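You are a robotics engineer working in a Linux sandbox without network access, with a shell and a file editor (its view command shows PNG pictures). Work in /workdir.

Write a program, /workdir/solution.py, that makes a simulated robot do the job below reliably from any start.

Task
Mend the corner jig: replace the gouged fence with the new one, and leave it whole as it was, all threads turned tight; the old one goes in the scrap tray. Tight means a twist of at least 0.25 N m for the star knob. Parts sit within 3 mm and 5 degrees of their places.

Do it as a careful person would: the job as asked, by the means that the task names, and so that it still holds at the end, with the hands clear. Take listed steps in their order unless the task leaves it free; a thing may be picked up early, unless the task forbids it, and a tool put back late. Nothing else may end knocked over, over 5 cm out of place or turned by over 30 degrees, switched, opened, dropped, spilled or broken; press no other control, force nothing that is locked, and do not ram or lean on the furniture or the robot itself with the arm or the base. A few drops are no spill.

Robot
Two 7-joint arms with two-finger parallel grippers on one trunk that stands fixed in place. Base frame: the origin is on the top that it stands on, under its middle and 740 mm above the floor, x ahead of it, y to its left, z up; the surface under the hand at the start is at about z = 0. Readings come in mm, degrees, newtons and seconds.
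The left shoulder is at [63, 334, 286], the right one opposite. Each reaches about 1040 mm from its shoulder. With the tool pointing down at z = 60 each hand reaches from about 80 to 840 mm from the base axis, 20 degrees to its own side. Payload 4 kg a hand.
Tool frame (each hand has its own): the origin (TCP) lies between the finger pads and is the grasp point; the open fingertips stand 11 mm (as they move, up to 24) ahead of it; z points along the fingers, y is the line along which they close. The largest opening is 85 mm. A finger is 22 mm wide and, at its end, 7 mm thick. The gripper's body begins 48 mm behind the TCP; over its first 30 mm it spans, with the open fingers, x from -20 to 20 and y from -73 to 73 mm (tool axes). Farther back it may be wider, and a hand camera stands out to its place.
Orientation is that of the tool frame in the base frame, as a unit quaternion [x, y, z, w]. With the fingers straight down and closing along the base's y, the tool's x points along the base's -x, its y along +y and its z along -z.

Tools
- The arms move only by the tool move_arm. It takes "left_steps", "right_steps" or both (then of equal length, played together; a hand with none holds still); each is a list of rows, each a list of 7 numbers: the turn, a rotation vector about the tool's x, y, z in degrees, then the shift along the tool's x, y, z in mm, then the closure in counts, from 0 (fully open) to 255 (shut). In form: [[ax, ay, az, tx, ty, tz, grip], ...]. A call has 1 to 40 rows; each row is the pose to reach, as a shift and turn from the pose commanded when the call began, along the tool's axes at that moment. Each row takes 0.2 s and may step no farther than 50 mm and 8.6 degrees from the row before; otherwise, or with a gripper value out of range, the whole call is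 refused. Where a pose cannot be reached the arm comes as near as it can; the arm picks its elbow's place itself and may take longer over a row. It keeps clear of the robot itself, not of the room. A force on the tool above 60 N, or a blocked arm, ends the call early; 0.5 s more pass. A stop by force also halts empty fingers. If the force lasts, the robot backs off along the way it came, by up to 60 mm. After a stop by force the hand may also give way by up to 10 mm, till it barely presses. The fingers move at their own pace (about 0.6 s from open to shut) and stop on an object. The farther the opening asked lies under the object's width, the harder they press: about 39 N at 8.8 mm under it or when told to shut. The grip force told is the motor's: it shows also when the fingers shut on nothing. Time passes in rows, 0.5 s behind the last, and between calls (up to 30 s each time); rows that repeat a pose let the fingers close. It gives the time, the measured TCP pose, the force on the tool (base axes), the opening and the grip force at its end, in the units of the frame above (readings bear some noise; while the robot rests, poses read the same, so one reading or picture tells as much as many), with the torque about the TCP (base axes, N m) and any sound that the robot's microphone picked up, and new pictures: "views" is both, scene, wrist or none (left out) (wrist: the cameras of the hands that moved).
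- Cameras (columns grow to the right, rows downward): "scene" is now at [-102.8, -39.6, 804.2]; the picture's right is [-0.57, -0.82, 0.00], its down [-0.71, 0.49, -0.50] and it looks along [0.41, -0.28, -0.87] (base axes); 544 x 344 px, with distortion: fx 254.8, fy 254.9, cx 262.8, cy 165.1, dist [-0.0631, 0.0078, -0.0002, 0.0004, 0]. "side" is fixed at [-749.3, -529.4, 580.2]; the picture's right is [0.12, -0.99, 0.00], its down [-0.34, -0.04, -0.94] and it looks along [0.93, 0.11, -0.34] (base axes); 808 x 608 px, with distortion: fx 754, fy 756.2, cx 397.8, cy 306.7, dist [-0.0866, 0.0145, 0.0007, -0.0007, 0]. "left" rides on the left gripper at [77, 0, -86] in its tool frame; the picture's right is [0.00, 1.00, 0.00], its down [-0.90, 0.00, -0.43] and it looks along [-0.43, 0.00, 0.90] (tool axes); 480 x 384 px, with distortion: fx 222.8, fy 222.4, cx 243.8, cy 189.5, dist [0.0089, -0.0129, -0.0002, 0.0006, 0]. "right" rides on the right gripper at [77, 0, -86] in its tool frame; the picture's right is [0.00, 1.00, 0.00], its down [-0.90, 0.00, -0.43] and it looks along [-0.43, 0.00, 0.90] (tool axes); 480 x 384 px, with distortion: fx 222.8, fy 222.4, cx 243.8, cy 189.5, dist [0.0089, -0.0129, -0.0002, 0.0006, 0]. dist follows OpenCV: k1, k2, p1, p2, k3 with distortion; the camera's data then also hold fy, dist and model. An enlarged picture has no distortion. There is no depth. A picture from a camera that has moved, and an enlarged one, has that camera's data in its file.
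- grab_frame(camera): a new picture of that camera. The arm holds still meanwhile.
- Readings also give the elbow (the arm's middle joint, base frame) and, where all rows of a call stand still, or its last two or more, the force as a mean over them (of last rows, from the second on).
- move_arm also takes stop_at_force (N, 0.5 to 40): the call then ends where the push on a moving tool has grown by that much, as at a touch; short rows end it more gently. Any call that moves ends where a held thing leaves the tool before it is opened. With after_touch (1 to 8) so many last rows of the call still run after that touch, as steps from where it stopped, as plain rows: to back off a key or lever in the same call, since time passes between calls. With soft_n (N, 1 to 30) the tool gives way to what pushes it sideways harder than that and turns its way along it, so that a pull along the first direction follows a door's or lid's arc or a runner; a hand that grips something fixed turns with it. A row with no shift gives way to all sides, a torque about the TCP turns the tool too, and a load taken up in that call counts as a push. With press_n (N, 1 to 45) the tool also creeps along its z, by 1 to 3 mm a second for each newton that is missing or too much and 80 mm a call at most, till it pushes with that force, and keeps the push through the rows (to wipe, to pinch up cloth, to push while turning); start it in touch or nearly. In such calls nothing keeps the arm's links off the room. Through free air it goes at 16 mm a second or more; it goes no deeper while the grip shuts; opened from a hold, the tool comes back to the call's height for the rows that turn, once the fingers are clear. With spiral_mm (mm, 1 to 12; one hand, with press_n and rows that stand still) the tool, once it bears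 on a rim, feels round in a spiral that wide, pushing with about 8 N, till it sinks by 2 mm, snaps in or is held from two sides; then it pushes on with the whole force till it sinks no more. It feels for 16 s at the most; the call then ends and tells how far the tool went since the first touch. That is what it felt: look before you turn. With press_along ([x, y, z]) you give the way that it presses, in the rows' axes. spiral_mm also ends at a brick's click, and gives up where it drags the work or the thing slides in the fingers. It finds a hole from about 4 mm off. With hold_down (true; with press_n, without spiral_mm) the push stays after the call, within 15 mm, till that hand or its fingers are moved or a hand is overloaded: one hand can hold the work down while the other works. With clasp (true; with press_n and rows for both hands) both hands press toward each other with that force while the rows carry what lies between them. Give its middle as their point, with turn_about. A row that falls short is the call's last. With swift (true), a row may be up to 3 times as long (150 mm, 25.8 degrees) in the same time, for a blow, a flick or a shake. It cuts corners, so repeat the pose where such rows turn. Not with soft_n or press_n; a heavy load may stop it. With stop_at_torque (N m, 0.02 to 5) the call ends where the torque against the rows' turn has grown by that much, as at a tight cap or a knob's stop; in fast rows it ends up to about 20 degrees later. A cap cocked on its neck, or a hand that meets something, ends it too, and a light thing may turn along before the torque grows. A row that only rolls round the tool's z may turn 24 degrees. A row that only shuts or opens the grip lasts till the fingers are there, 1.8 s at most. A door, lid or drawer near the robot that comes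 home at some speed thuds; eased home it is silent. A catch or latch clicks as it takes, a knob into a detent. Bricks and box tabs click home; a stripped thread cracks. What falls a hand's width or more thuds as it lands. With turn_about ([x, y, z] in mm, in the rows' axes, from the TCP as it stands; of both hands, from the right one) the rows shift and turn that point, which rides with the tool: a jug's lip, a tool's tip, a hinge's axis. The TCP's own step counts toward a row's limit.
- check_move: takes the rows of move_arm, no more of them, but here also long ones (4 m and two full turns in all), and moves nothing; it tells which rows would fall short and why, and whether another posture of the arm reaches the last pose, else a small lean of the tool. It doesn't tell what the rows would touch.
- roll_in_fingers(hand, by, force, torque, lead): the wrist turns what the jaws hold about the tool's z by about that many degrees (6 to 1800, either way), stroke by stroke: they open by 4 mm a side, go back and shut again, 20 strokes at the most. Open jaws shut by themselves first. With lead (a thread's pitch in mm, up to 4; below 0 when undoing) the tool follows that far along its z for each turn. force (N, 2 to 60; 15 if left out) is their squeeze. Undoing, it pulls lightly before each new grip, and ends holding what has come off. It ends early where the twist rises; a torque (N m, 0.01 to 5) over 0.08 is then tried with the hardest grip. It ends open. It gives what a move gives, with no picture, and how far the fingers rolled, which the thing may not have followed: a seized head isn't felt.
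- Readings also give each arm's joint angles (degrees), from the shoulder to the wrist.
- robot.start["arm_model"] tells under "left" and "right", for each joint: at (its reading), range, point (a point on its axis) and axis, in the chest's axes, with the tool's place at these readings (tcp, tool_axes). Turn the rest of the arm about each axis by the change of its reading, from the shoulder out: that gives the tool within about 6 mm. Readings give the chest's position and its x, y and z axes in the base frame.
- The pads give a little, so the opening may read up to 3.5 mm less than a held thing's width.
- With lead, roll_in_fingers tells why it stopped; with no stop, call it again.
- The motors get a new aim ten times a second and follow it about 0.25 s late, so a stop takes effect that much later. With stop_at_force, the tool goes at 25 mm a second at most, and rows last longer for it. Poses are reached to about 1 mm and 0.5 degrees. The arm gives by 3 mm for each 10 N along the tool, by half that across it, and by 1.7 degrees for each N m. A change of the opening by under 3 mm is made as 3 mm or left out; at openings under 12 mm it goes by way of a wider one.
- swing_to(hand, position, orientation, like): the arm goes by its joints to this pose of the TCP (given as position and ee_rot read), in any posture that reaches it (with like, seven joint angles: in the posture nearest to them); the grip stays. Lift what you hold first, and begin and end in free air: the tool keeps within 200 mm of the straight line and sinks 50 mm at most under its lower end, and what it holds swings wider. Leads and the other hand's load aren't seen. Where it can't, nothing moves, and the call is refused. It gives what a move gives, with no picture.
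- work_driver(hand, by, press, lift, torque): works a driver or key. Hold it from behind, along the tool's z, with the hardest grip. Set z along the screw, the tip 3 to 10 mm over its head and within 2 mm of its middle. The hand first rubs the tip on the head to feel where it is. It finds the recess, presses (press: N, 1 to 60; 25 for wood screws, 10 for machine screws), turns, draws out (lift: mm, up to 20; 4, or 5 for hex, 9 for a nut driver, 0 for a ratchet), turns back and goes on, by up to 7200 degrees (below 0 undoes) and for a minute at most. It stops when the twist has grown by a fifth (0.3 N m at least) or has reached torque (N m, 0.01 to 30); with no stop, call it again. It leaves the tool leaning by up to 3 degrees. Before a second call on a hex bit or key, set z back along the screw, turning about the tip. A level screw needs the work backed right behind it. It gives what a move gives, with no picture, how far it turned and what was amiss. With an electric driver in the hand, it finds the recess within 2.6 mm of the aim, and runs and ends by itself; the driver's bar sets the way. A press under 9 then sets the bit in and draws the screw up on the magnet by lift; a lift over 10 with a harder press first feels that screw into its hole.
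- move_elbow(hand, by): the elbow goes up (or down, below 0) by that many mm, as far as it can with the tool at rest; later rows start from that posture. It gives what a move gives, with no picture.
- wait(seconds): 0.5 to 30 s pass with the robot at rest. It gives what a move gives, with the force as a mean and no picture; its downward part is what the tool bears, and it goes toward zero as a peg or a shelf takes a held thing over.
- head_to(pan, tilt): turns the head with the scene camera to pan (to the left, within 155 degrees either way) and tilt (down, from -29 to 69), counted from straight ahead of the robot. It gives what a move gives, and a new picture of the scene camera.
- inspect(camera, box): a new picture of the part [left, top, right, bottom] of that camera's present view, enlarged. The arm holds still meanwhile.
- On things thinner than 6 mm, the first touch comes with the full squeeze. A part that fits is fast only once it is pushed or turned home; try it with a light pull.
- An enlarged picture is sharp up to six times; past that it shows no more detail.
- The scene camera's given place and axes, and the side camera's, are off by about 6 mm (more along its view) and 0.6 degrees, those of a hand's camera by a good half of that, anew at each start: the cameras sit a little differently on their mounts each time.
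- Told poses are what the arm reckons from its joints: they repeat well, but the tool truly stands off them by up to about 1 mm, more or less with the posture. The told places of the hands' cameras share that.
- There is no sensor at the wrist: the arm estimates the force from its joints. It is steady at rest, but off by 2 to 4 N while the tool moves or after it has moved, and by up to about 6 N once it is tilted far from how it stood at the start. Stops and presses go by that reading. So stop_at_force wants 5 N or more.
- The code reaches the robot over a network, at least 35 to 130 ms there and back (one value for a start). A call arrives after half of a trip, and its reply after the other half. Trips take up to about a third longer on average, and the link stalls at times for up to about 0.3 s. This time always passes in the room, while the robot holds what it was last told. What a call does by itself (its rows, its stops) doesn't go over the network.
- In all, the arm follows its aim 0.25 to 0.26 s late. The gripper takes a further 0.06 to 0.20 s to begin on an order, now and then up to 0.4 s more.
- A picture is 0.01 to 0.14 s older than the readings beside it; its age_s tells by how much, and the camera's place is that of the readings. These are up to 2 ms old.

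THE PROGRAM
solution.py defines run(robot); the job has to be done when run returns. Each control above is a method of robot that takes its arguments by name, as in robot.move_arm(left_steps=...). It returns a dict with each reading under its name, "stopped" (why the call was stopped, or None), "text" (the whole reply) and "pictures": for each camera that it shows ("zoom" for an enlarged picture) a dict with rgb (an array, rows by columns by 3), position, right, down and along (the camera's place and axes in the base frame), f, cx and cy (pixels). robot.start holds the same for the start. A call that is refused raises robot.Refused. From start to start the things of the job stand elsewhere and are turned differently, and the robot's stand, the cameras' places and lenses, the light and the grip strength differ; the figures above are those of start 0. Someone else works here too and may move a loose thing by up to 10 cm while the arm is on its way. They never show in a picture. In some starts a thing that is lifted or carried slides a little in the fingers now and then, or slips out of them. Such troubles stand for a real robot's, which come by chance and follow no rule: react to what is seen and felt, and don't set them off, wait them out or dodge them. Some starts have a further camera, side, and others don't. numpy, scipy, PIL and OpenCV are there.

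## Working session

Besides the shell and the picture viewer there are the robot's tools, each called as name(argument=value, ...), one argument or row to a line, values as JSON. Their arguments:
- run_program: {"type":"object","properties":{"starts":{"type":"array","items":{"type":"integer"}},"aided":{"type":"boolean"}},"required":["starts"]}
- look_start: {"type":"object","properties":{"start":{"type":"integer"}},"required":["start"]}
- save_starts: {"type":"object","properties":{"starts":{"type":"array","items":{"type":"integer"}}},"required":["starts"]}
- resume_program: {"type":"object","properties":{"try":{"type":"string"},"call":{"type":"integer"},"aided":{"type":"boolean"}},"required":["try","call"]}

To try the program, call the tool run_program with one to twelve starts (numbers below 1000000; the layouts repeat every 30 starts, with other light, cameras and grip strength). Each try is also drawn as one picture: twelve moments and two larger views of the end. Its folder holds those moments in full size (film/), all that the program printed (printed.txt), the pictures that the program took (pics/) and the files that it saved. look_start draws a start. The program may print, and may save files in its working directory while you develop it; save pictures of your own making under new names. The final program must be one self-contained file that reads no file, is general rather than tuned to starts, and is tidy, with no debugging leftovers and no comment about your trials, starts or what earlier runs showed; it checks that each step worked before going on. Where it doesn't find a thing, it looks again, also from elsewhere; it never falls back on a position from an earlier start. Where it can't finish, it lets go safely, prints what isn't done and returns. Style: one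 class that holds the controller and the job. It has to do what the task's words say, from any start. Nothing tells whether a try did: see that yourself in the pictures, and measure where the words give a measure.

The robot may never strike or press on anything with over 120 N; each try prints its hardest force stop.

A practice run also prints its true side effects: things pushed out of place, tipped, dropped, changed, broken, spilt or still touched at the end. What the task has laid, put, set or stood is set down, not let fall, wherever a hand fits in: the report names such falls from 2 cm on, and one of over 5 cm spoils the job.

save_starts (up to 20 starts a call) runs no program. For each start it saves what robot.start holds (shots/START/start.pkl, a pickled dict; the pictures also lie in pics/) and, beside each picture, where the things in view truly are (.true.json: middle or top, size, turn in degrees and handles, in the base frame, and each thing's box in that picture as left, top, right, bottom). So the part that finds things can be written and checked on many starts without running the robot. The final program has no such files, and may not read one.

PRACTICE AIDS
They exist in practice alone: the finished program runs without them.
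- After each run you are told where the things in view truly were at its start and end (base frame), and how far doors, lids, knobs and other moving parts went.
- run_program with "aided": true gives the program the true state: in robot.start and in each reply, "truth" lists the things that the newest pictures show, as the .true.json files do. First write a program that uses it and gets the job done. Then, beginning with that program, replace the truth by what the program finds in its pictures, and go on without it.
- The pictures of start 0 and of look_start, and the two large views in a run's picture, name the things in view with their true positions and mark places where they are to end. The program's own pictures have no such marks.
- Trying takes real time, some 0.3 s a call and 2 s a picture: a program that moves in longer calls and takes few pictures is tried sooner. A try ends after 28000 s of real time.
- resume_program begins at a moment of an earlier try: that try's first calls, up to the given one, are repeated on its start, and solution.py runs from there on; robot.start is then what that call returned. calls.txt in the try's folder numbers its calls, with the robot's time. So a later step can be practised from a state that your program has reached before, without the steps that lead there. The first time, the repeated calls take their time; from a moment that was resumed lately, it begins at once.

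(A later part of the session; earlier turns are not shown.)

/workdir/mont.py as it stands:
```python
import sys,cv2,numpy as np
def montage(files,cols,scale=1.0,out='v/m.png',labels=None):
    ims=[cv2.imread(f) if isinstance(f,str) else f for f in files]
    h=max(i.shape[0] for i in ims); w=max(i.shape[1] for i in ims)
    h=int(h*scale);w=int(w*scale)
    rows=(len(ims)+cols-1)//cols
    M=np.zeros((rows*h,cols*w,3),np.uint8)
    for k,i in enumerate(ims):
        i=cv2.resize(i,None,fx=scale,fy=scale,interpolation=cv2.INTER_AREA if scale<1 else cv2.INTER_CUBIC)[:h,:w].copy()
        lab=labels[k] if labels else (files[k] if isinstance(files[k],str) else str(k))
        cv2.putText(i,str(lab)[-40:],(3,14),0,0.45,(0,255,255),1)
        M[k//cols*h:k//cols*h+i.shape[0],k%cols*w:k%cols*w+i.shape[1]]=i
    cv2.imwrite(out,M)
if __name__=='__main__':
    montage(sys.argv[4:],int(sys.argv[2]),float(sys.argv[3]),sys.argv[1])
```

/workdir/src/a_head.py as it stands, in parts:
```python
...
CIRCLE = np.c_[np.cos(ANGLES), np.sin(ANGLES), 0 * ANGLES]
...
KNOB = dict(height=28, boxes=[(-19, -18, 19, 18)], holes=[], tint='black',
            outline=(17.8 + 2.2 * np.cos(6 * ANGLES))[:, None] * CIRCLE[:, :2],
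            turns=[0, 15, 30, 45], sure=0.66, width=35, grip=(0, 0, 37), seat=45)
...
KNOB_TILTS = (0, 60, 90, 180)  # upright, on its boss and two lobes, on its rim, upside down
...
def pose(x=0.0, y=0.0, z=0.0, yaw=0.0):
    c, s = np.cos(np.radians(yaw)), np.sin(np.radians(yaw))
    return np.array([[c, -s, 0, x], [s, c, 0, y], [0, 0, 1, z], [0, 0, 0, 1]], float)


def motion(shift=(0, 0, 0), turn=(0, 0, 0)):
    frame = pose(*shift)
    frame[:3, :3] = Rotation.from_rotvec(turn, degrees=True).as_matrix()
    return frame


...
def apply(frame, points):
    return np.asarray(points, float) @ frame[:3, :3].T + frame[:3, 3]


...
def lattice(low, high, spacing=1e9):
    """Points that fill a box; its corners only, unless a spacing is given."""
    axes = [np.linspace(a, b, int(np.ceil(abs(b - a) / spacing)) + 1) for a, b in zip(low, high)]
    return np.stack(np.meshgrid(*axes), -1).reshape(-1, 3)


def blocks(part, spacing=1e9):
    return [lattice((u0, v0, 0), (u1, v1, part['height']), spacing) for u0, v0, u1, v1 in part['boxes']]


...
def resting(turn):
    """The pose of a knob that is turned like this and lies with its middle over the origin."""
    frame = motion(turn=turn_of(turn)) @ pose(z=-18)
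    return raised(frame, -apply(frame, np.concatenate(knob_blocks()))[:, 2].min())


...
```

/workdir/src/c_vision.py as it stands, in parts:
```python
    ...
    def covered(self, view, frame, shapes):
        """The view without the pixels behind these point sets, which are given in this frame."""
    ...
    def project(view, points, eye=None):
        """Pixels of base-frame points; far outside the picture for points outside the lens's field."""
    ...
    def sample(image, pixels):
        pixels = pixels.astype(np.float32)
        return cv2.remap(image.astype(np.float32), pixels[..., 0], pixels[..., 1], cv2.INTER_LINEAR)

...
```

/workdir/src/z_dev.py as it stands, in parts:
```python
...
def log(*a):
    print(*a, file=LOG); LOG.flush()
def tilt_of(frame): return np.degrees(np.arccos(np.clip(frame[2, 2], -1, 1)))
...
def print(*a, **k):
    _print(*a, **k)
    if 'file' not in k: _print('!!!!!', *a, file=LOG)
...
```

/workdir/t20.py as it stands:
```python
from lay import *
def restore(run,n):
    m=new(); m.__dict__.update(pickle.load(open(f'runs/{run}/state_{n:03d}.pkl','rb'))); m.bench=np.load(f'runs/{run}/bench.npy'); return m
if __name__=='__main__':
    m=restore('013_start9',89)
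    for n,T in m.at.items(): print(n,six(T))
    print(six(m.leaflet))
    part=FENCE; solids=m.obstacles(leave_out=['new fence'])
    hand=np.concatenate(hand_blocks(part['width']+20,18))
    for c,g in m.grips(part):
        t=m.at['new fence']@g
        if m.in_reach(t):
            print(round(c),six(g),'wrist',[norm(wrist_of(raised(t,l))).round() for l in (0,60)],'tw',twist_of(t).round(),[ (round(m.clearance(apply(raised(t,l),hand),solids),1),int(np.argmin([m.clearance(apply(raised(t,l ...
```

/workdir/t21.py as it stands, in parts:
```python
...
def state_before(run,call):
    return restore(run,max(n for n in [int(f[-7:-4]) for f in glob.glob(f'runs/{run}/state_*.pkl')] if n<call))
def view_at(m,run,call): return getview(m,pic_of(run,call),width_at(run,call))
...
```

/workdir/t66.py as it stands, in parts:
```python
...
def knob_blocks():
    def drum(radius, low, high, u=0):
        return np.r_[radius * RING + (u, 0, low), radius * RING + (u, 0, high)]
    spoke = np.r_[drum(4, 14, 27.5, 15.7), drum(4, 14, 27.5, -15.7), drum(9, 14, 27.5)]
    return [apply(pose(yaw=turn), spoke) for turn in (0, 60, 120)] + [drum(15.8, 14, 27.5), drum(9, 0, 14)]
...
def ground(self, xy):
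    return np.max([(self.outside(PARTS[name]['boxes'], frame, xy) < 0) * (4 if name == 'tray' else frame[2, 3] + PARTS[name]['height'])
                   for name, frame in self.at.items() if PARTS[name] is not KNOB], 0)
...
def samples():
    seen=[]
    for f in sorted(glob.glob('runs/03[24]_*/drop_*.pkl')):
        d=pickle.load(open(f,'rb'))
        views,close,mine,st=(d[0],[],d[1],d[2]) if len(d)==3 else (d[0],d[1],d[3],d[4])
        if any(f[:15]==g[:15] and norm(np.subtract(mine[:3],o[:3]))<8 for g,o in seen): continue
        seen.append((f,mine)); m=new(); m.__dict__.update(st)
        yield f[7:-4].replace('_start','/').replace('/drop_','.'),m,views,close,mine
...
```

```bash
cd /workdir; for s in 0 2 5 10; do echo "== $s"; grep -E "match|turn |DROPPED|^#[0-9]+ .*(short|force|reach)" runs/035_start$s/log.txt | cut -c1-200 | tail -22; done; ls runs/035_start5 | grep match
```

```text
== 0
#177 t333 move 3x [ -0.1  -0.    0.2 -36.    0.4  34.9 255. ] {'stop_at_force': 7} -> [ 434.5 -638.5   29.2] h49.5 l45.0 F [-2.5, -1.4, -0.2] w 39.9 J [ 20  81  73  89 -84] stopped in row 3 (right han
   match far knob centre [ 428. -646.   14.] [20.  0.] share 1.36 
   match far knob centre [ 428. -646.   14.] [20.  0.] share 1.97 
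#199 t375 move 2x [  0.1  -0.   -0.2   0.1  -0.5  29.4 106. ] {'stop_at_force': 10} -> [ 427.6 -645.7   37.1] h139.4 l0.1 F [-0.3, -0.1, 0.4] w 50.0 J [-19  47  35  99  30] 
#201 t378 move 3x [ -0.   -0.   -0.    0.    0.1 -44.  255. ] {'stop_at_force': 14} -> [ 427.9 -646.3   81.4] h139.4 l0.1 F [1.2, -1.0, -1.3] w 34.4 J [-18  43  37  97  28] 
!!!!! DROPPED [(341.0, -533.0, 17.0, 5.0, 90), (278.0, -347.0, 59.0, -45.0, 0)] call 203
   match far knob centre [ 341.69 -532.94   17.6 ] [-180.   90.] share 0.69 
   match far knob centre [ 341.69 -532.94   17.6 ] [-180.   90.] share 1.12 
   match far knob centre [ 339.31 -519.06   17.6 ] [ 4.76 90.  ] share 0.67 
   match far knob centre [ 341.69 -531.94   17.6 ] [-180.   90.] share 0.87 
   match far knob centre [ 341.69 -531.94   17.6 ] [-180.   90.] share 1.47 
   match far knob centre [ 341.69 -531.94   17.6 ] [-180.   90.] share 0.62 
   match far knob centre [ 138.46 -198.     33.24] [-90.  60.] share 0.60 
   match far knob centre [ 341.   -530.46   15.24] [180.  60.] share 0.82 
   match far knob centre [ 488.35 -420.77   32.24] [50. 60.] share 0.66 
   match far knob centre [ 342.  -533.    17.6] [-127.57   90.  ] share 0.95 
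   match far knob centre [-13.    10.46  15.24] [-0. 60.] share 0.55 
   match far knob centre [36.   17.73 15.24] [-60.  60.] share 0.68 
   match far knob centre [ 341.69 -532.94   17.6 ] [-180.   90.] share 0.73 
   match far knob centre [ 341.69 -532.94   17.6 ] [-180.   90.] share 1.18 
   match far knob centre [ 339.31 -519.06   17.6 ] [ 4.76 90.  ] share 0.58 
#273 t645 move 6x [   0.    -0.    -0.     0.1   -0.2 -117.4    0. ] {'stop_at_force': 20} -> [ 344.5 -524.   200.1] h54.9 l0.3 F [0.0, -0.4, 0.6] w 84.8 J [ 23  29  81 115 -52] 
== 2
#27 t49 move 2x [  0.   -0.3   0.1  -0.6  -0.3  31.2 106. ] {'stop_at_force': 10} -> [ 433.  -379.3   82.3] h-165.2 l0.2 F [0.1, -0.3, 0.5] w 50.4 J [ -9  29  -1 118  22] 
#131 t205 move 2x [ -0.  -0.   0.   0.   0. -23. 255.] {'stop_at_force': 8} -> [ 434.  -378.8  113.3] h-44.9 l0.1 F [0.3, 0.6, -1.2] w 34.9 J [-35  31 -38 115 116] 
!!!!! DROPPED [(159.0, -430.0, 14.0, 125.0, 180), (278.0, -347.0, 59.0, -45.0, 0)] call 133
   match far knob centre [ 159.  -429.    13.5] [-180.  180.] share 1.07 
   match far knob centre [ 159.  -429.    13.5] [-180.  180.] share 1.76 
   match far knob centre [ 158.  -429.    13.5] [-180.  180.] share 1.22 
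   match far knob centre [ 158.  -429.    13.5] [-180.  180.] share 1.87 
   match far knob centre [ 158.  -430.    13.5] [-180.  180.] share 0.87 
   match far knob centre [ 158.  -430.    13.5] [-180.  180.] share 1.41 
   match far knob centre [ 548.23 -438.65   19.24] [-140.   60.] share 0.59 
   match far knob centre [ 548.23 -438.65   19.24] [-140.   60.] share 0.92 
   match far knob centre [-22.46  16.    15.24] [90. 60.] share 0.62 
   match far knob centre [-39.59   3.6   15.24] [-80.  60.] share 0.61 
   match far knob centre [ 159.  -430.    13.5] [-170.  180.] share 0.75 
   match far knob centre [ 159.  -429.    13.5] [-180.  180.] share 1.38 
#180 t421 move 1x [ 0. -0.  0. -0. -0. -0.  0.] {'stop_at_force': 20} -> [ 282.7 -587.1  260.1] h130.7 l0.4 F [0.7, -1.1, -1.1] w 85.3 J [-30   7  21 108   4] 
== 5
#146 t263 move 3x [ 0.1 -0.2  0.1 21.5 -0.1 37.9 91. ] {'stop_at_force': 10} -> [ 359.  -543.1   29.5] h-150.0 l29.8 F [1.9, -0.9, 0.5] w 55.1 J [ -3  48  22 106  44] 
#148 t267 move 3x [ -0.   -0.    0.  -22.    0.2 -38.1 255. ] {'stop_at_force': 14} -> [ 359.6 -543.5   74. ] h-150.0 l30.0 F [1.5, -1.1, -2.2] w 40.3 J [ -2  43  23 105  45] 
#152 t277 move 3x [  0.1  -0.   -0.2 -25.2   0.7  42.7 255. ] {'stop_at_force': 7} -> [ 467.5 -675.5   29.9] h49.3 l29.9 F [1.2, -0.4, 1.5] w 40.3 J [  7  71  66  84 -77] stopped in row 3 (right hand)
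   match far knob centre [ 462. -681.   14.] [20.  0.] share 1.27 
   match far knob centre [ 461. -681.   14.] [20.  0.] share 1.65 
#174 t323 move 2x [ -0.1   0.   -0.2   0.5   0.5  30.1 106. ] {'stop_at_force': 10} -> [ 460.8 -681.7   36.5] h142.4 l0.2 F [-0.6, -1.5, -0.2] w 49.2 J [-24  51  31  88  28] 
#178 t330 move 3x [ -0.   -0.   -0.   -0.   -0.1 -44.  255. ] {'stop_at_force': 14} -> [ 461.5 -681.    80.9] h142.0 l0.1 F [-0.8, -1.8, -1.2] w 34.6 J [-22  47  34  87  26] 
!!!!! DROPPED [(366.0, -538.0, 16.0, 161.0, 52), (313.0, -382.0, 59.0, -45.0, 0)] call 180
   match far knob centre [ 365.   -532.54   15.24] [-0. 60.] share 0.54 
   match far knob centre [ 364.65 -537.23   15.24] [-130.   60.] share 0.89 
   match far knob centre [ 365.23 -539.65   15.24] [-140.   60.] share 0.66 
   match far knob centre [ 365.23 -539.65   15.24] [-140.   60.] share 1.01 
   match far knob centre [ 129.35 -504.23   15.24] [130.  60.] share 0.37 
   match far knob centre [43.43 14.94 17.6 ] [85.53 90.  ] share 0.51 
   match far knob centre [ 594.23 -470.35   19.24] [-40.  60.] share 0.60 
   match far knob centre [ 550.65 -509.23   19.24] [-130.   60.] share 0.94 
   match far knob centre [-23.94  14.69  17.6 ] [75.96 90.  ] share 0.63 
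   match far knob centre [35.82 32.26 15.24] [20. 60.] share 0.69 
   match far knob centre [ 364.73 -538.     15.24] [-150.   60.] share 0.72 
   match far knob centre [ 365.23 -537.65   15.24] [-140.   60.] share 1.22 
   match far knob centre [ 364.65 -537.23   15.24] [-130.   60.] share 0.61 
#235 t575 move 6x [   0.     0.    -0.     0.1   -0.7 -117.4    0. ] {'stop_at_force': 20} -> [ 367.2 -529.9  200.4] h56.1 l0.4 F [-1.1, -1.7, -1.0] w 84.8 J [ 14  23  64 112 -64] 
== 10
   turn [ 282.  -571.    27.5 -150.   180. ] [ 291.5  -571.     24.95 -180.    150.  ] [ 416.48 -659.88   17.6  -130.66   90.  ] [ 418.14 -657.95   27.1  -130.66  120.  ] 13
#225 t440 move 3x [ 0.3  0.1  0.1 21.7 -0.5 38.9 91. ] {'stop_at_force': 10} -> [ 290.5 -570.9   24.7] h-179.9 l30.1 F [0.4, 1.1, -1.6] w 55.1 J [-10  52  34 106  46] 
#227 t444 move 3x [ -0.   -0.   -0.  -22.1   0.1 -38.1 255. ] {'stop_at_force': 14} -> [ 290.6 -570.9   68.6] h-180.0 l30.1 F [-1.0, 0.5, -3.2] w 40.0 J [ -9  46  36 106  46] 
#230 t451 move 3x [  0.1  -0.    0.3 -43.4  -0.2  25.2 255. ] {'stop_at_force': 7} -> [ 418.1 -656.8   25.4] h-130.7 l60.0 F [0.7, 0.2, -0.6] w 40.0 J [-81  70 -19  79 142] stopped in row 3 (right han
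   match far knob centre [ 425.43 -649.06   17.6 ] [85.53 90.  ] share 1.02 
   match far knob centre [ 426.43 -649.06   17.6 ] [85.53 90.  ] share 1.86 
   match far knob centre [ 425.43 -649.06   17.6 ] [85.53 90.  ] share 1.74 
   turn [ 416.43 -659.79   17.6    85.53   90.  ] [ 435.01 -637.65   27.5  -130.    135.  ] [ 428.21 -646.23    0.    -40.66    0.  ] [ 434.66 -638.72   28.9    49.34  135.  ] 24
#251 t513 move 3x [ 0.1  0.1  0.2 31.6  0.4 31.7 91. ] {'stop_at_force': 10} -> [ 435.  -637.5   26.6] h-129.9 l45.0 F [-1.6, 0.1, -2.4] w 55.1 J [ 6 64 37 88 61] 
#253 t517 move 3x [  0.    0.   -0.  -31.1  -0.  -31.1 255. ] {'stop_at_force': 14} -> [ 434.7 -638.    70.9] h-129.9 l45.0 F [-0.7, -0.1, -4.1] w 40.0 J [ 6 58 38 89 62] 
#257 t528 move 3x [ -0.2  -0.1   0.2 -34.7   0.1  35.7 255. ] {'stop_at_force': 7} -> [ 434.7 -639.4   29.2] h49.1 l45.1 F [-0.9, -2.5, -1.3] w 40.0 J [ 21  86  80  88 -78] stopped in row 3 (right han
   match far knob centre [ 429. -646.   14.] [20.  0.] share 1.50 
   match far knob centre [ 429. -646.   14.] [20.  0.] share 2.02 
#279 t572 move 2x [ -0.   -0.1   0.1  -0.6   0.4  30.1 106. ] {'stop_at_force': 10} -> [ 429.1 -646.1   36.9] h139.8 l0.1 F [-2.6, 0.9, -1.0] w 50.4 J [-14  50  43  99  37] 
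#281 t576 move 3x [ -0.    0.   -0.    0.1   0.1 -44.  255. ] {'stop_at_force': 14} -> [ 429.3 -646.6   81. ] h139.8 l0.2 F [-0.9, 1.0, -2.2] w 34.9 J [-13  46  46  97  34] 
!!!!! DROPPED [(385.0, -594.0, 14.0, -23.0, 0), (278.0, -347.0, 59.0, -45.0, 0)] call 283
   match far knob centre [ 385. -594.   14.] [40.  0.] share 1.49 
   match far knob centre [ 384. -594.   14.] [40.  0.] share 1.69 
#305 t621 move 2x [  0.4   0.3   0.1   0.6  -0.2  29.4 106. ] {'stop_at_force': 10} -> [ 385.5 -593.6   36.9] h157.7 l0.1 F [0.3, 0.0, -3.4] w 49.3 J [-12  43  40 112  57] 
#308 t626 move 3x [ -0.    0.    0.    0.1  -0.3 -44.  255. ] {'stop_at_force': 14} -> [ 384.5 -593.9   81.5] h157.5 l0.4 F [-2.0, 0.0, -4.2] w 34.6 J [ -9  39  46 111  54] 
#312 t631 move 3x [  0.2  -0.1   0.2   0.4  -0.4  49.3 255. ] {'stop_at_force': 7} -> [ 429.1 -646.4   36.9] h134.7 l0.4 F [-0.6, 0.1, -2.0] w 34.6 J [-12  51  47  99  35] stopped in row 3 (right hand
#316 t640 move 7x [   0.     0.     0.    -0.6   -0.8 -127.9   69. ] {'stop_at_force': 20} -> [ 428.8 -645.8  199.7] h134.8 l0.5 F [-2.3, 0.7, -4.5] w 62.3 J [-8 38 57 89 24] 
fit_136_match.jpg
fit_143_match.jpg
fit_160_match.jpg
fit_167_match.jpg
fit_189_match.jpg
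fit_191_match.jpg
fit_195_match.jpg
fit_197_match.jpg
fit_201_match.jpg
fit_203_match.jpg
fit_208_match.jpg
fit_210_match.jpg
fit_216_match.jpg
fit_219_match.jpg
fit_224_match.jpg
fit_226_match.jpg
fit_233_match.jpg
```

```bash
cd /workdir && grep -E "match far" -B1 runs/035_start0/log.txt | grep -E "^#2[0-3]" | cut -c1-60; sed -n '/^#133 /,/^#146 /p' runs/035_start2/log.txt | cut -c1-190; ls runs/035_start0/fit_2*match*; python3 - <<'EOF'
import cv2,glob
from mont import montage
fs=sorted(glob.glob('runs/035_start0/fit_2*match*'))[1:3]+sorted(glob.glob('runs/035_start5/fit_*match*'))[5:6]+sorted(glob.glob('runs/035_start5/fit_*match*'))[-1:]
montage([cv2.imread(f)[100:600,200:760] for f in fs],2,0.9,'v/m1.png',[f[5:] for f in fs])
EOF
```

```text
#212 grab_frame
#214 grab_frame
#221 grab_frame
#225 grab_frame
#227 grab_frame
#234 grab_frame
#239 grab_frame
#133 t209 move 1x [0. 0. 0. 0. 0. 0. 0.]  -> [ 318.8 -492.2  105.3] h-121.9 l25.1 F [-0.4, 0.7, -1.7] w 85.3 J [-82  32 -36 125 115] 
      TRUTH star knob [(159.0, -430.0, 14.0, 125.0, 180), (278.0, -347.0, 59.0, -45.0, 0)]
===== dropped
#134 t210 move 1x [ 0.  -0.   0.   4.1 -0.  -8.8  0. ]  -> [ 318.8 -492.2  115.2] h-121.8 l25.2 F [0.8, -0.6, -1.3] w 85.3 J [-83  30 -37 124 115] 
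#135 grab_frame
!!!!! DROPPED [(159.0, -430.0, 14.0, 125.0, 180), (278.0, -347.0, 59.0, -45.0, 0)] call 133
#136 t211 move 1x [-0. -0. -0.  0.  0.  0.  0.]  -> [ 318.8 -492.1  114.9] h-121.7 l25.2 F [0.8, -0.6, -1.3] w 85.3 J [-83  30 -37 124 115] 
#137 t212 move 1x [0. 0. 0. 0. 0. 0. 0.]  -> [ 318.8 -492.1  114.9] h-121.7 l25.2 F [0.8, -0.7, -1.3] w 85.3 J [-83  30 -37 124 115] 
#138 t216 move 20x [-30.6 -11.8 130.   38.2  -4.6 -61.1   0. ]  -> [ 319.7 -482.7  187. ] h105.0 l1.1 F [-0.5, -0.6, -1.5] w 85.3 J [-21   8  10 123 -44] 
#139 t217 move 2x [-0.1 -1.1  6.3 -0.5 -0.  -3.   0. ]  -> [ 319.6 -481.9  189.9] h98.8 l0.2 F [1.1, 0.1, -0.5] w 85.3 J [-21   8  11 122 -48] 
#140 grab_frame
#141 t221 move 16x [ -0.1  -0.1 -99.8   8.4   7.   -0.1   0. ]  -> [ 313.6 -491.   190.3] h-161.4 l0.3 F [0.2, -0.8, -1.3] w 85.3 J [-32   8   1 122  51] 
#142 grab_frame
   match far knob centre [ 159.  -429.    13.5] [-180.  180.] share 1.07 
#143 t233 move 9x [  0.3  -0.1  50.   30.2  28.3 -69.6   0. ]  -> [ 351.  -508.   259.5] h148.6 l0.5 F [0.5, 0.0, -0.8] w 85.3 J [-27   8   6 107   2] 
#144 grab_frame
   match far knob centre [ 159.  -429.    13.5] [-180.  180.] share 1.76 
#145 t248 move 7x [  -0.3    0.3   29.5  -59.8 -110.4   70.5    0. ]  -> [ 357.4 -382.7  188.7] h119.2 l0.5 F [0.6, -0.6, -0.4] w 85.3 J [ -9   9   1 122 -51] 
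#146 grab_frame
runs/035_start0/fit_212_match.jpg
runs/035_start0/fit_214_match.jpg
runs/035_start0/fit_221_match.jpg
runs/035_start0/fit_225_match.jpg
runs/035_start0/fit_227_match.jpg
runs/035_start0/fit_234_match.jpg
runs/035_start0/fit_239_match.jpg
runs/035_start0/fit_241_match.jpg
runs/035_start0/fit_246_match.jpg
runs/035_start0/fit_248_match.jpg
runs/035_start0/fit_254_match.jpg
runs/035_start0/fit_257_match.jpg
runs/035_start0/fit_262_match.jpg
runs/035_start0/fit_264_match.jpg
runs/035_start0/fit_271_match.jpg
```

View /workdir/v/m1.png

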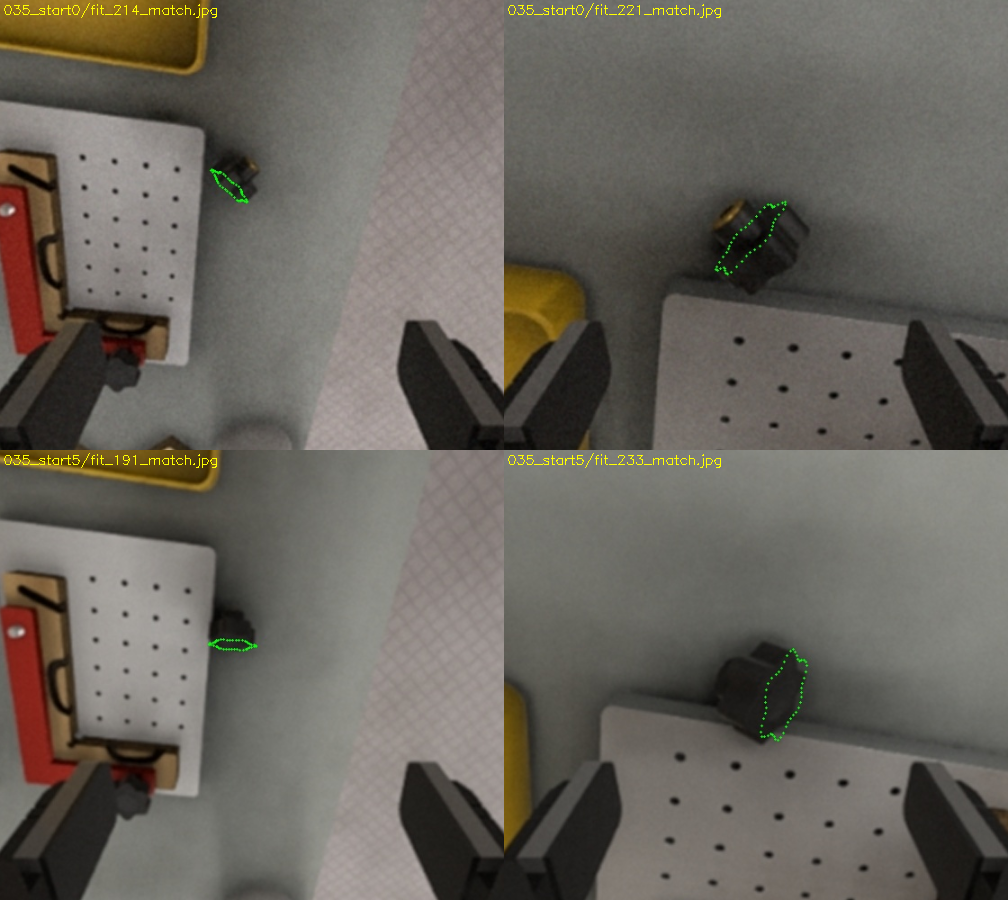

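```bash
cd /workdir && cat t21.py | head -30; grep -E "grab_frame" runs/035_start0/log.txt | sed -n '/#208/,/#222/p' | tr '\n' ' '; echo; grep -E "grab_frame" runs/035_start5/log.txt | tail -28 | tr '\n' ' '; ls runs/035_start5/state*
```

```text
from t20 import *
import re
def pic_of(run,call):
    calls=[int(l.split()[0]) for l in open(f'runs/{run}/calls.txt') if 'grab' in l]
    fs=[f for f in sorted(glob.glob(f'runs/{run}/pics/*_right.png')) if not f.endswith('000_right.png')]
    return fs[len(fs)-len(calls)+calls.index(call)]
def width_at(run,call):
    w=85
    for l in open(f'runs/{run}/log.txt'):
        mm=re.match(r'#(\d+) .* w ([\d.]+) ',l)
        if mm and int(mm.group(1))<=call: w=float(mm.group(2))
    return w
def state_before(run,call):
    return restore(run,max(n for n in [int(f[-7:-4]) for f in glob.glob(f'runs/{run}/state_*.pkl')] if n<call))
def view_at(m,run,call): return getview(m,pic_of(run,call),width_at(run,call))
if __name__=='__main__':
    ims=[]
    for run,call in [('013_start0',161),('013_start0',163),('013_start10',143),('013_start11',154)]:
        m=state_before(run,call); v=view_at(m,run,call)
        h,p=m.grid_marks(v,m.at['plate']); print(len(h), m.fit_grid([v],m.at['plate']) is not None)
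        im=draw(m,v,[(GRID,m.at['plate'])],2,p); im[cv2.resize(v['clear'],None,fx=2,fy=2)<0.5]//=2
        ims.append(im)
    montage(ims,2,0.8,'v/m.png')

#160 grab_frame #162 grab_frame #164 grab_frame #167 grab_frame #170 grab_frame #173 grab_frame #182 grab_frame #187 grab_frame #189 grab_frame #191 grab_frame #193 grab_frame #195 grab_frame #197 grab_frame #199 grab_frame #201 grab_frame #203 grab_frame #206 grab_frame #208 grab_frame #210 grab_frame #214 grab_frame #216 grab_frame #219 grab_frame #222 grab_frame #224 grab_frame #226 grab_frame #228 grab_frame #230 grab_frame #233 grab_frame runs/035_start5/state_128.pkl
runs/035_start5/state_180.pkl
```

```bash
cd /workdir && cat > t72.py <<'EOF'
from t21 import *
import t66
def extra():
    for run,far,close,mine in [('035_start0',(210,212,214),(216,218,221),(341,-533,17,5,90)),('035_start5',(222,224,226),(228,230,233),(366,-538,16,161,52)),('035_start5',(187,189,191),(228,230,233),(366,-538,16,161,52))]:
        m=state_before(run,far[0]); calls=[int(l.split()[0]) for l in open(f'runs/{run}/calls.txt') if 'grab' in l]
        near=lambda c:min(calls,key=lambda k:abs(k-c))
        yield run,m,[view_at(m,run,near(c)) for c in far],[view_at(m,run,near(c)) for c in close],mine
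def match(self, name, views, spot, mm, blur, big, eps, reach=22, tilts=KNOB_TILTS, step=10):
    places = lattice((*spot - reach, 0), (*spot + reach, 0), 1)
    places[:, 2] = self.ground(name, places[:, :2])
    centre, body = places[len(places) // 2], knob_blocks()
    rests = [resting(pose(yaw=yaw) @ motion(turn=(tilt, 0, 0))) for tilt in tilts for yaw in range(0, 360 if tilt % 180 else 60, step)]
    scores = np.zeros((len(views),len(rests), len(places)))
    for j,view in enumerate(views):
        middle = self.project(view, centre + (0, 0, 16))
        zoom = norm(view['eye'][:3, 3] - centre) / view['focal'][0] / mm
        window = middle + np.stack(np.meshgrid(*[np.arange(-128, 128) / zoom] * 2), -1)
        light = np.log(self.sample(view['rgb'].max(2), window) + 4)
        down, right = np.gradient(cv2.GaussianBlur(light, (0, 0), blur) - cv2.GaussianBlur(light, (0, 0), big))
        weight = self.sample(view['clear'], window) / np.sqrt(down ** 2 + right ** 2 + eps**2)
        outflow = np.gradient(right * weight, axis=1) + np.gradient(down * weight, axis=0)
        pixels = zoom * (self.project(view, places[None] + (0, 0, 16)) - middle) + 128
        for k, rest in enumerate(rests):
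            frame, shape = pose(*centre) @ rest, np.zeros((128, 128), np.float32)
            brass = [8.3 * CIRCLE] if apply(inv(frame), view['eye'][:3, 3])[2] < 0 else []
            for count, points in enumerate(body + brass):
                corners = zoom * (self.project(view, apply(frame, points)) - middle) + 64
                cv2.fillConvexPoly(shape, cv2.convexHull(np.int32(16 * corners)), int(count < len(body)), shift=4)
            shape /= 0.85 * cv2.morphologyEx(shape, cv2.MORPH_GRADIENT, np.ones((2, 2))).sum() + 1
            scores[j,k] = self.sample(cv2.filter2D(outflow, -1, shape, borderType=cv2.BORDER_CONSTANT), pixels)[0]
    def best(sc):
        rest, place = np.unravel_index(sc.argmax(), sc.shape)
        return sc.max(), pose(*places[place]) @ rests[rest]
    return scores,best,places
if __name__=='__main__':
    import itertools
    P=[float(a) for a in sys.argv[1:5]]
    rng=np.random.default_rng(0); res=[]
    for f,m,views,close,mine in itertools.chain(extra(),t66.samples()):
        if len(close)<2: continue
        vs=[m.covered(v,m.at['near knob'],blocks(KNOB)) for v in views+close]
        sc,best,places=match(m,'far knob',vs,np.array(mine[:2])+rng.normal(0,4,2),*P)
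        row=[]
        for sel in (slice(0,len(views)),slice(len(views),None),slice(None)):
            s,T=best(sc[sel].mean(0)); good=abs(tilt_of(T)-mine[4])<15 and norm(apply(T,(0,0,14))-mine[:3])<5
            wrong=sc[sel].mean(0)[:,norm(places[:,:2]-mine[:2],axis=1)>12].max()
            row+=[s,good,wrong]
        res.append(row)
        if not all(row[1::3]): print(' ',f,mine[4],np.round(row,2))
    res=np.array(res,float)
    print(P,'n',len(res),'ok',res[:,1::3].sum(0),'min',np.sort(res[:,0::3],0)[:3].T.round(2).tolist(),'median',np.median(res[:,0::3],0),'wrong',np.median(res[:,2::3],0),res[:,2::3].max(0))
EOF
(python3 t72.py 0.65 1.2 4 0.01; python3 t72.py 0.65 1.2 8 0.01; python3 t72.py 0.65 1.2 4 0.02) > v/o1.txt & (python3 t72.py 0.65 2 6 0.01;  python3 t72.py 0.5 1.2 5 0.01; python3 t72.py 0.65 1.5 12 0.03) > v/o2.txt; wait; cat v/o1.txt v/o2.txt
```

```text
Traceback (most recent call last):
  File "/workdir/t72.py", line 2, in <module>
    import t66
  File "/workdir/t66.py", line 2, in <module>
    RING = np.c_[np.cos(LOBES), np.sin(LOBES), 0 * LOBES][::4]
                        ^^^^^
NameError: name 'LOBES' is not defined
Traceback (most recent call last):
  File "/workdir/t72.py", line 2, in <module>
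    import t66
  File "/workdir/t66.py", line 2, in <module>
    RING = np.c_[np.cos(LOBES), np.sin(LOBES), 0 * LOBES][::4]
                        ^^^^^
NameError: name 'LOBES' is not defined
Traceback (most recent call last):
  File "/workdir/t72.py", line 2, in <module>
    import t66
  File "/workdir/t66.py", line 2, in <module>
    RING = np.c_[np.cos(LOBES), np.sin(LOBES), 0 * LOBES][::4]
                        ^^^^^
NameError: name 'LOBES' is not defined
Traceback (most recent call last):
  File "/workdir/t72.py", line 2, in <module>
    import t66
  File "/workdir/t66.py", line 2, in <module>
    RING = np.c_[np.cos(LOBES), np.sin(LOBES), 0 * LOBES][::4]
                        ^^^^^
NameError: name 'LOBES' is not defined
Traceback (most recent call last):
  File "/workdir/t72.py", line 2, in <module>
    import t66
  File "/workdir/t66.py", line 2, in <module>
    RING = np.c_[np.cos(LOBES), np.sin(LOBES), 0 * LOBES][::4]
                        ^^^^^
NameError: name 'LOBES' is not defined
Traceback (most recent call last):
  File "/workdir/t72.py", line 2, in <module>
    import t66
  File "/workdir/t66.py", line 2, in <module>
    RING = np.c_[np.cos(LOBES), np.sin(LOBES), 0 * LOBES][::4]
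                        ^^^^^
NameError: name 'LOBES' is not defined
```

```bash
cd /workdir && sed -i 's/LOBES/ANGLES/g' t66.py && export OMP_NUM_THREADS=1 && (python3 t72.py 0.65 1.2 4 0.01; python3 t72.py 0.65 1.2 8 0.01; python3 t72.py 0.65 1.2 4 0.02) > v/o1.txt 2>&1 & (cd /workdir; sleep 1; export OMP_NUM_THREADS=1; python3 t72.py 0.65 2 6 0.01;  python3 t72.py 0.5 1.2 5 0.01; python3 t72.py 0.65 1.5 12 0.03) > /workdir/v/o2.txt 2>&1; wait; cd /workdir; cat v/o1.txt v/o2.txt | cut -c1-230
```

```text
  4/12.5 90 [0.42 1.   0.28 0.3  0.   0.24 0.35 1.   0.24]
  4/27.6 90 [0.36 0.   0.36 0.25 0.   0.25 0.25 0.   0.25]
  4/5.1 90 [0.49 0.   0.25 0.4  1.   0.17 0.42 1.   0.17]
[0.65, 1.2, 4.0, 0.01] n 32 ok [30. 30. 31.] min [[0.31, 0.36, 0.37], [0.19, 0.25, 0.25], [0.25, 0.28, 0.28]] median [0.58 0.53 0.55] wrong [0.23 0.19 0.17] [0.36 0.26 0.25]
  4/27.6 90 [0.43 0.   0.43 0.32 0.   0.32 0.32 0.   0.32]
  4/5.1 90 [0.51 0.   0.28 0.48 1.   0.19 0.48 1.   0.22]
[0.65, 1.2, 8.0, 0.01] n 32 ok [30. 31. 31.] min [[0.42, 0.43, 0.48], [0.32, 0.34, 0.36], [0.32, 0.38, 0.4]] median [0.72 0.64 0.66] wrong [0.28 0.22 0.21] [0.43 0.33 0.32]
  4/27.6 90 [0.33 0.   0.33 0.2  0.   0.2  0.2  0.   0.2 ]
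  4/5.1 90 [0.46 0.   0.24 0.38 1.   0.16 0.4  1.   0.17]
[0.65, 1.2, 4.0, 0.02] n 32 ok [30. 31. 31.] min [[0.3, 0.33, 0.35], [0.19, 0.2, 0.24], [0.2, 0.26, 0.26]] median [0.55 0.53 0.53] wrong [0.21 0.17 0.16] [0.33 0.22 0.22]
  4/27.6 90 [0.44 0.   0.44 0.3  0.   0.28 0.3  0.   0.3 ]
  4/5.1 90 [0.53 0.   0.31 0.49 1.   0.18 0.49 1.   0.25]
[0.65, 2.0, 6.0, 0.01] n 32 ok [30. 31. 31.] min [[0.43, 0.44, 0.47], [0.3, 0.38, 0.42], [0.3, 0.37, 0.43]] median [0.71 0.65 0.66] wrong [0.28 0.22 0.21] [0.44 0.34 0.35]
  4/27.6 90 [0.35 0.   0.35 0.23 0.   0.23 0.24 0.   0.24]
  4/5.1 90 [0.48 0.   0.25 0.39 1.   0.16 0.41 1.   0.16]
[0.5, 1.2, 5.0, 0.01] n 32 ok [30. 31. 31.] min [[0.32, 0.35, 0.35], [0.21, 0.23, 0.24], [0.24, 0.25, 0.27]] median [0.57 0.5  0.53] wrong [0.22 0.18 0.17] [0.35 0.28 0.25]
  035_start5 52 [0.46 0.   0.24 0.46 1.   0.2  0.44 1.   0.19]
  4/5.1 90 [0.52 0.   0.37 0.51 1.   0.24 0.49 1.   0.3 ]
[0.65, 1.5, 12.0, 0.03] n 32 ok [30. 32. 32.] min [[0.41, 0.46, 0.46], [0.33, 0.37, 0.42], [0.31, 0.38, 0.44]] median [0.69 0.67 0.67] wrong [0.27 0.22 0.2 ] [0.39 0.31 0.32]
```

```bash
cd /workdir && sed -i 's/cv2.GaussianBlur(light, (0, 0), blur) - cv2.GaussianBlur(light, (0, 0), big))/cv2.GaussianBlur(light, (0, 0), blur) - (cv2.GaussianBlur(light, (0, 0), big) if big else 0))/' t72.py; export OMP_NUM_THREADS=1; (python3 t72.py 0.65 1.5 0 0.03; python3 t72.py 0.65 1.5 0 0.06) > v/o1.txt 2>&1 & (python3 t72.py 0.65 1.5 12 0.05;  python3 t72.py 0.65 1.5 9 0.03) > v/o2.txt 2>&1; wait; cat v/o1.txt v/o2.txt | cut -c1-230
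```

```text
  035_start0 90 [0.66 1.   0.51 0.53 0.   0.47 0.6  1.   0.46]
  035_start5 52 [0.64 1.   0.51 0.62 1.   0.43 0.6  0.   0.44]
  4/27.6 90 [0.53 0.   0.48 0.5  1.   0.41 0.47 1.   0.38]
  4/5.1 90 [0.63 0.   0.54 0.66 1.   0.45 0.6  1.   0.48]
[0.65, 1.5, 0.0, 0.03] n 32 ok [30. 31. 31.] min [[0.49, 0.53, 0.54], [0.47, 0.48, 0.5], [0.47, 0.47, 0.51]] median [0.75 0.73 0.74] wrong [0.43 0.43 0.4 ] [0.6  0.52 0.49]
  035_start5 52 [0.55 0.   0.38 0.53 1.   0.31 0.5  0.   0.33]
  4/5.1 90 [0.56 0.   0.46 0.57 1.   0.36 0.52 1.   0.39]
[0.65, 1.5, 0.0, 0.06] n 32 ok [30. 32. 31.] min [[0.45, 0.45, 0.47], [0.41, 0.43, 0.45], [0.4, 0.41, 0.48]] median [0.67 0.69 0.67] wrong [0.35 0.34 0.32] [0.47 0.44 0.4 ]
  035_start5 52 [0.41 0.   0.22 0.41 1.   0.19 0.38 1.   0.18]
  4/5.1 90 [0.49 0.   0.34 0.46 1.   0.23 0.44 1.   0.28]
[0.65, 1.5, 12.0, 0.05] n 32 ok [30. 32. 32.] min [[0.38, 0.4, 0.41], [0.3, 0.34, 0.38], [0.29, 0.33, 0.38]] median [0.63 0.62 0.61] wrong [0.25 0.2  0.19] [0.34 0.3  0.3 ]
  035_start5 52 [0.4  0.   0.23 0.42 1.   0.19 0.4  1.   0.18]
  4/5.1 90 [0.51 0.   0.33 0.47 1.   0.21 0.46 1.   0.27]
[0.65, 1.5, 9.0, 0.03] n 32 ok [30. 32. 32.] min [[0.39, 0.4, 0.44], [0.29, 0.36, 0.38], [0.28, 0.35, 0.4]] median [0.66 0.64 0.64] wrong [0.26 0.2  0.19] [0.38 0.3  0.32]
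```

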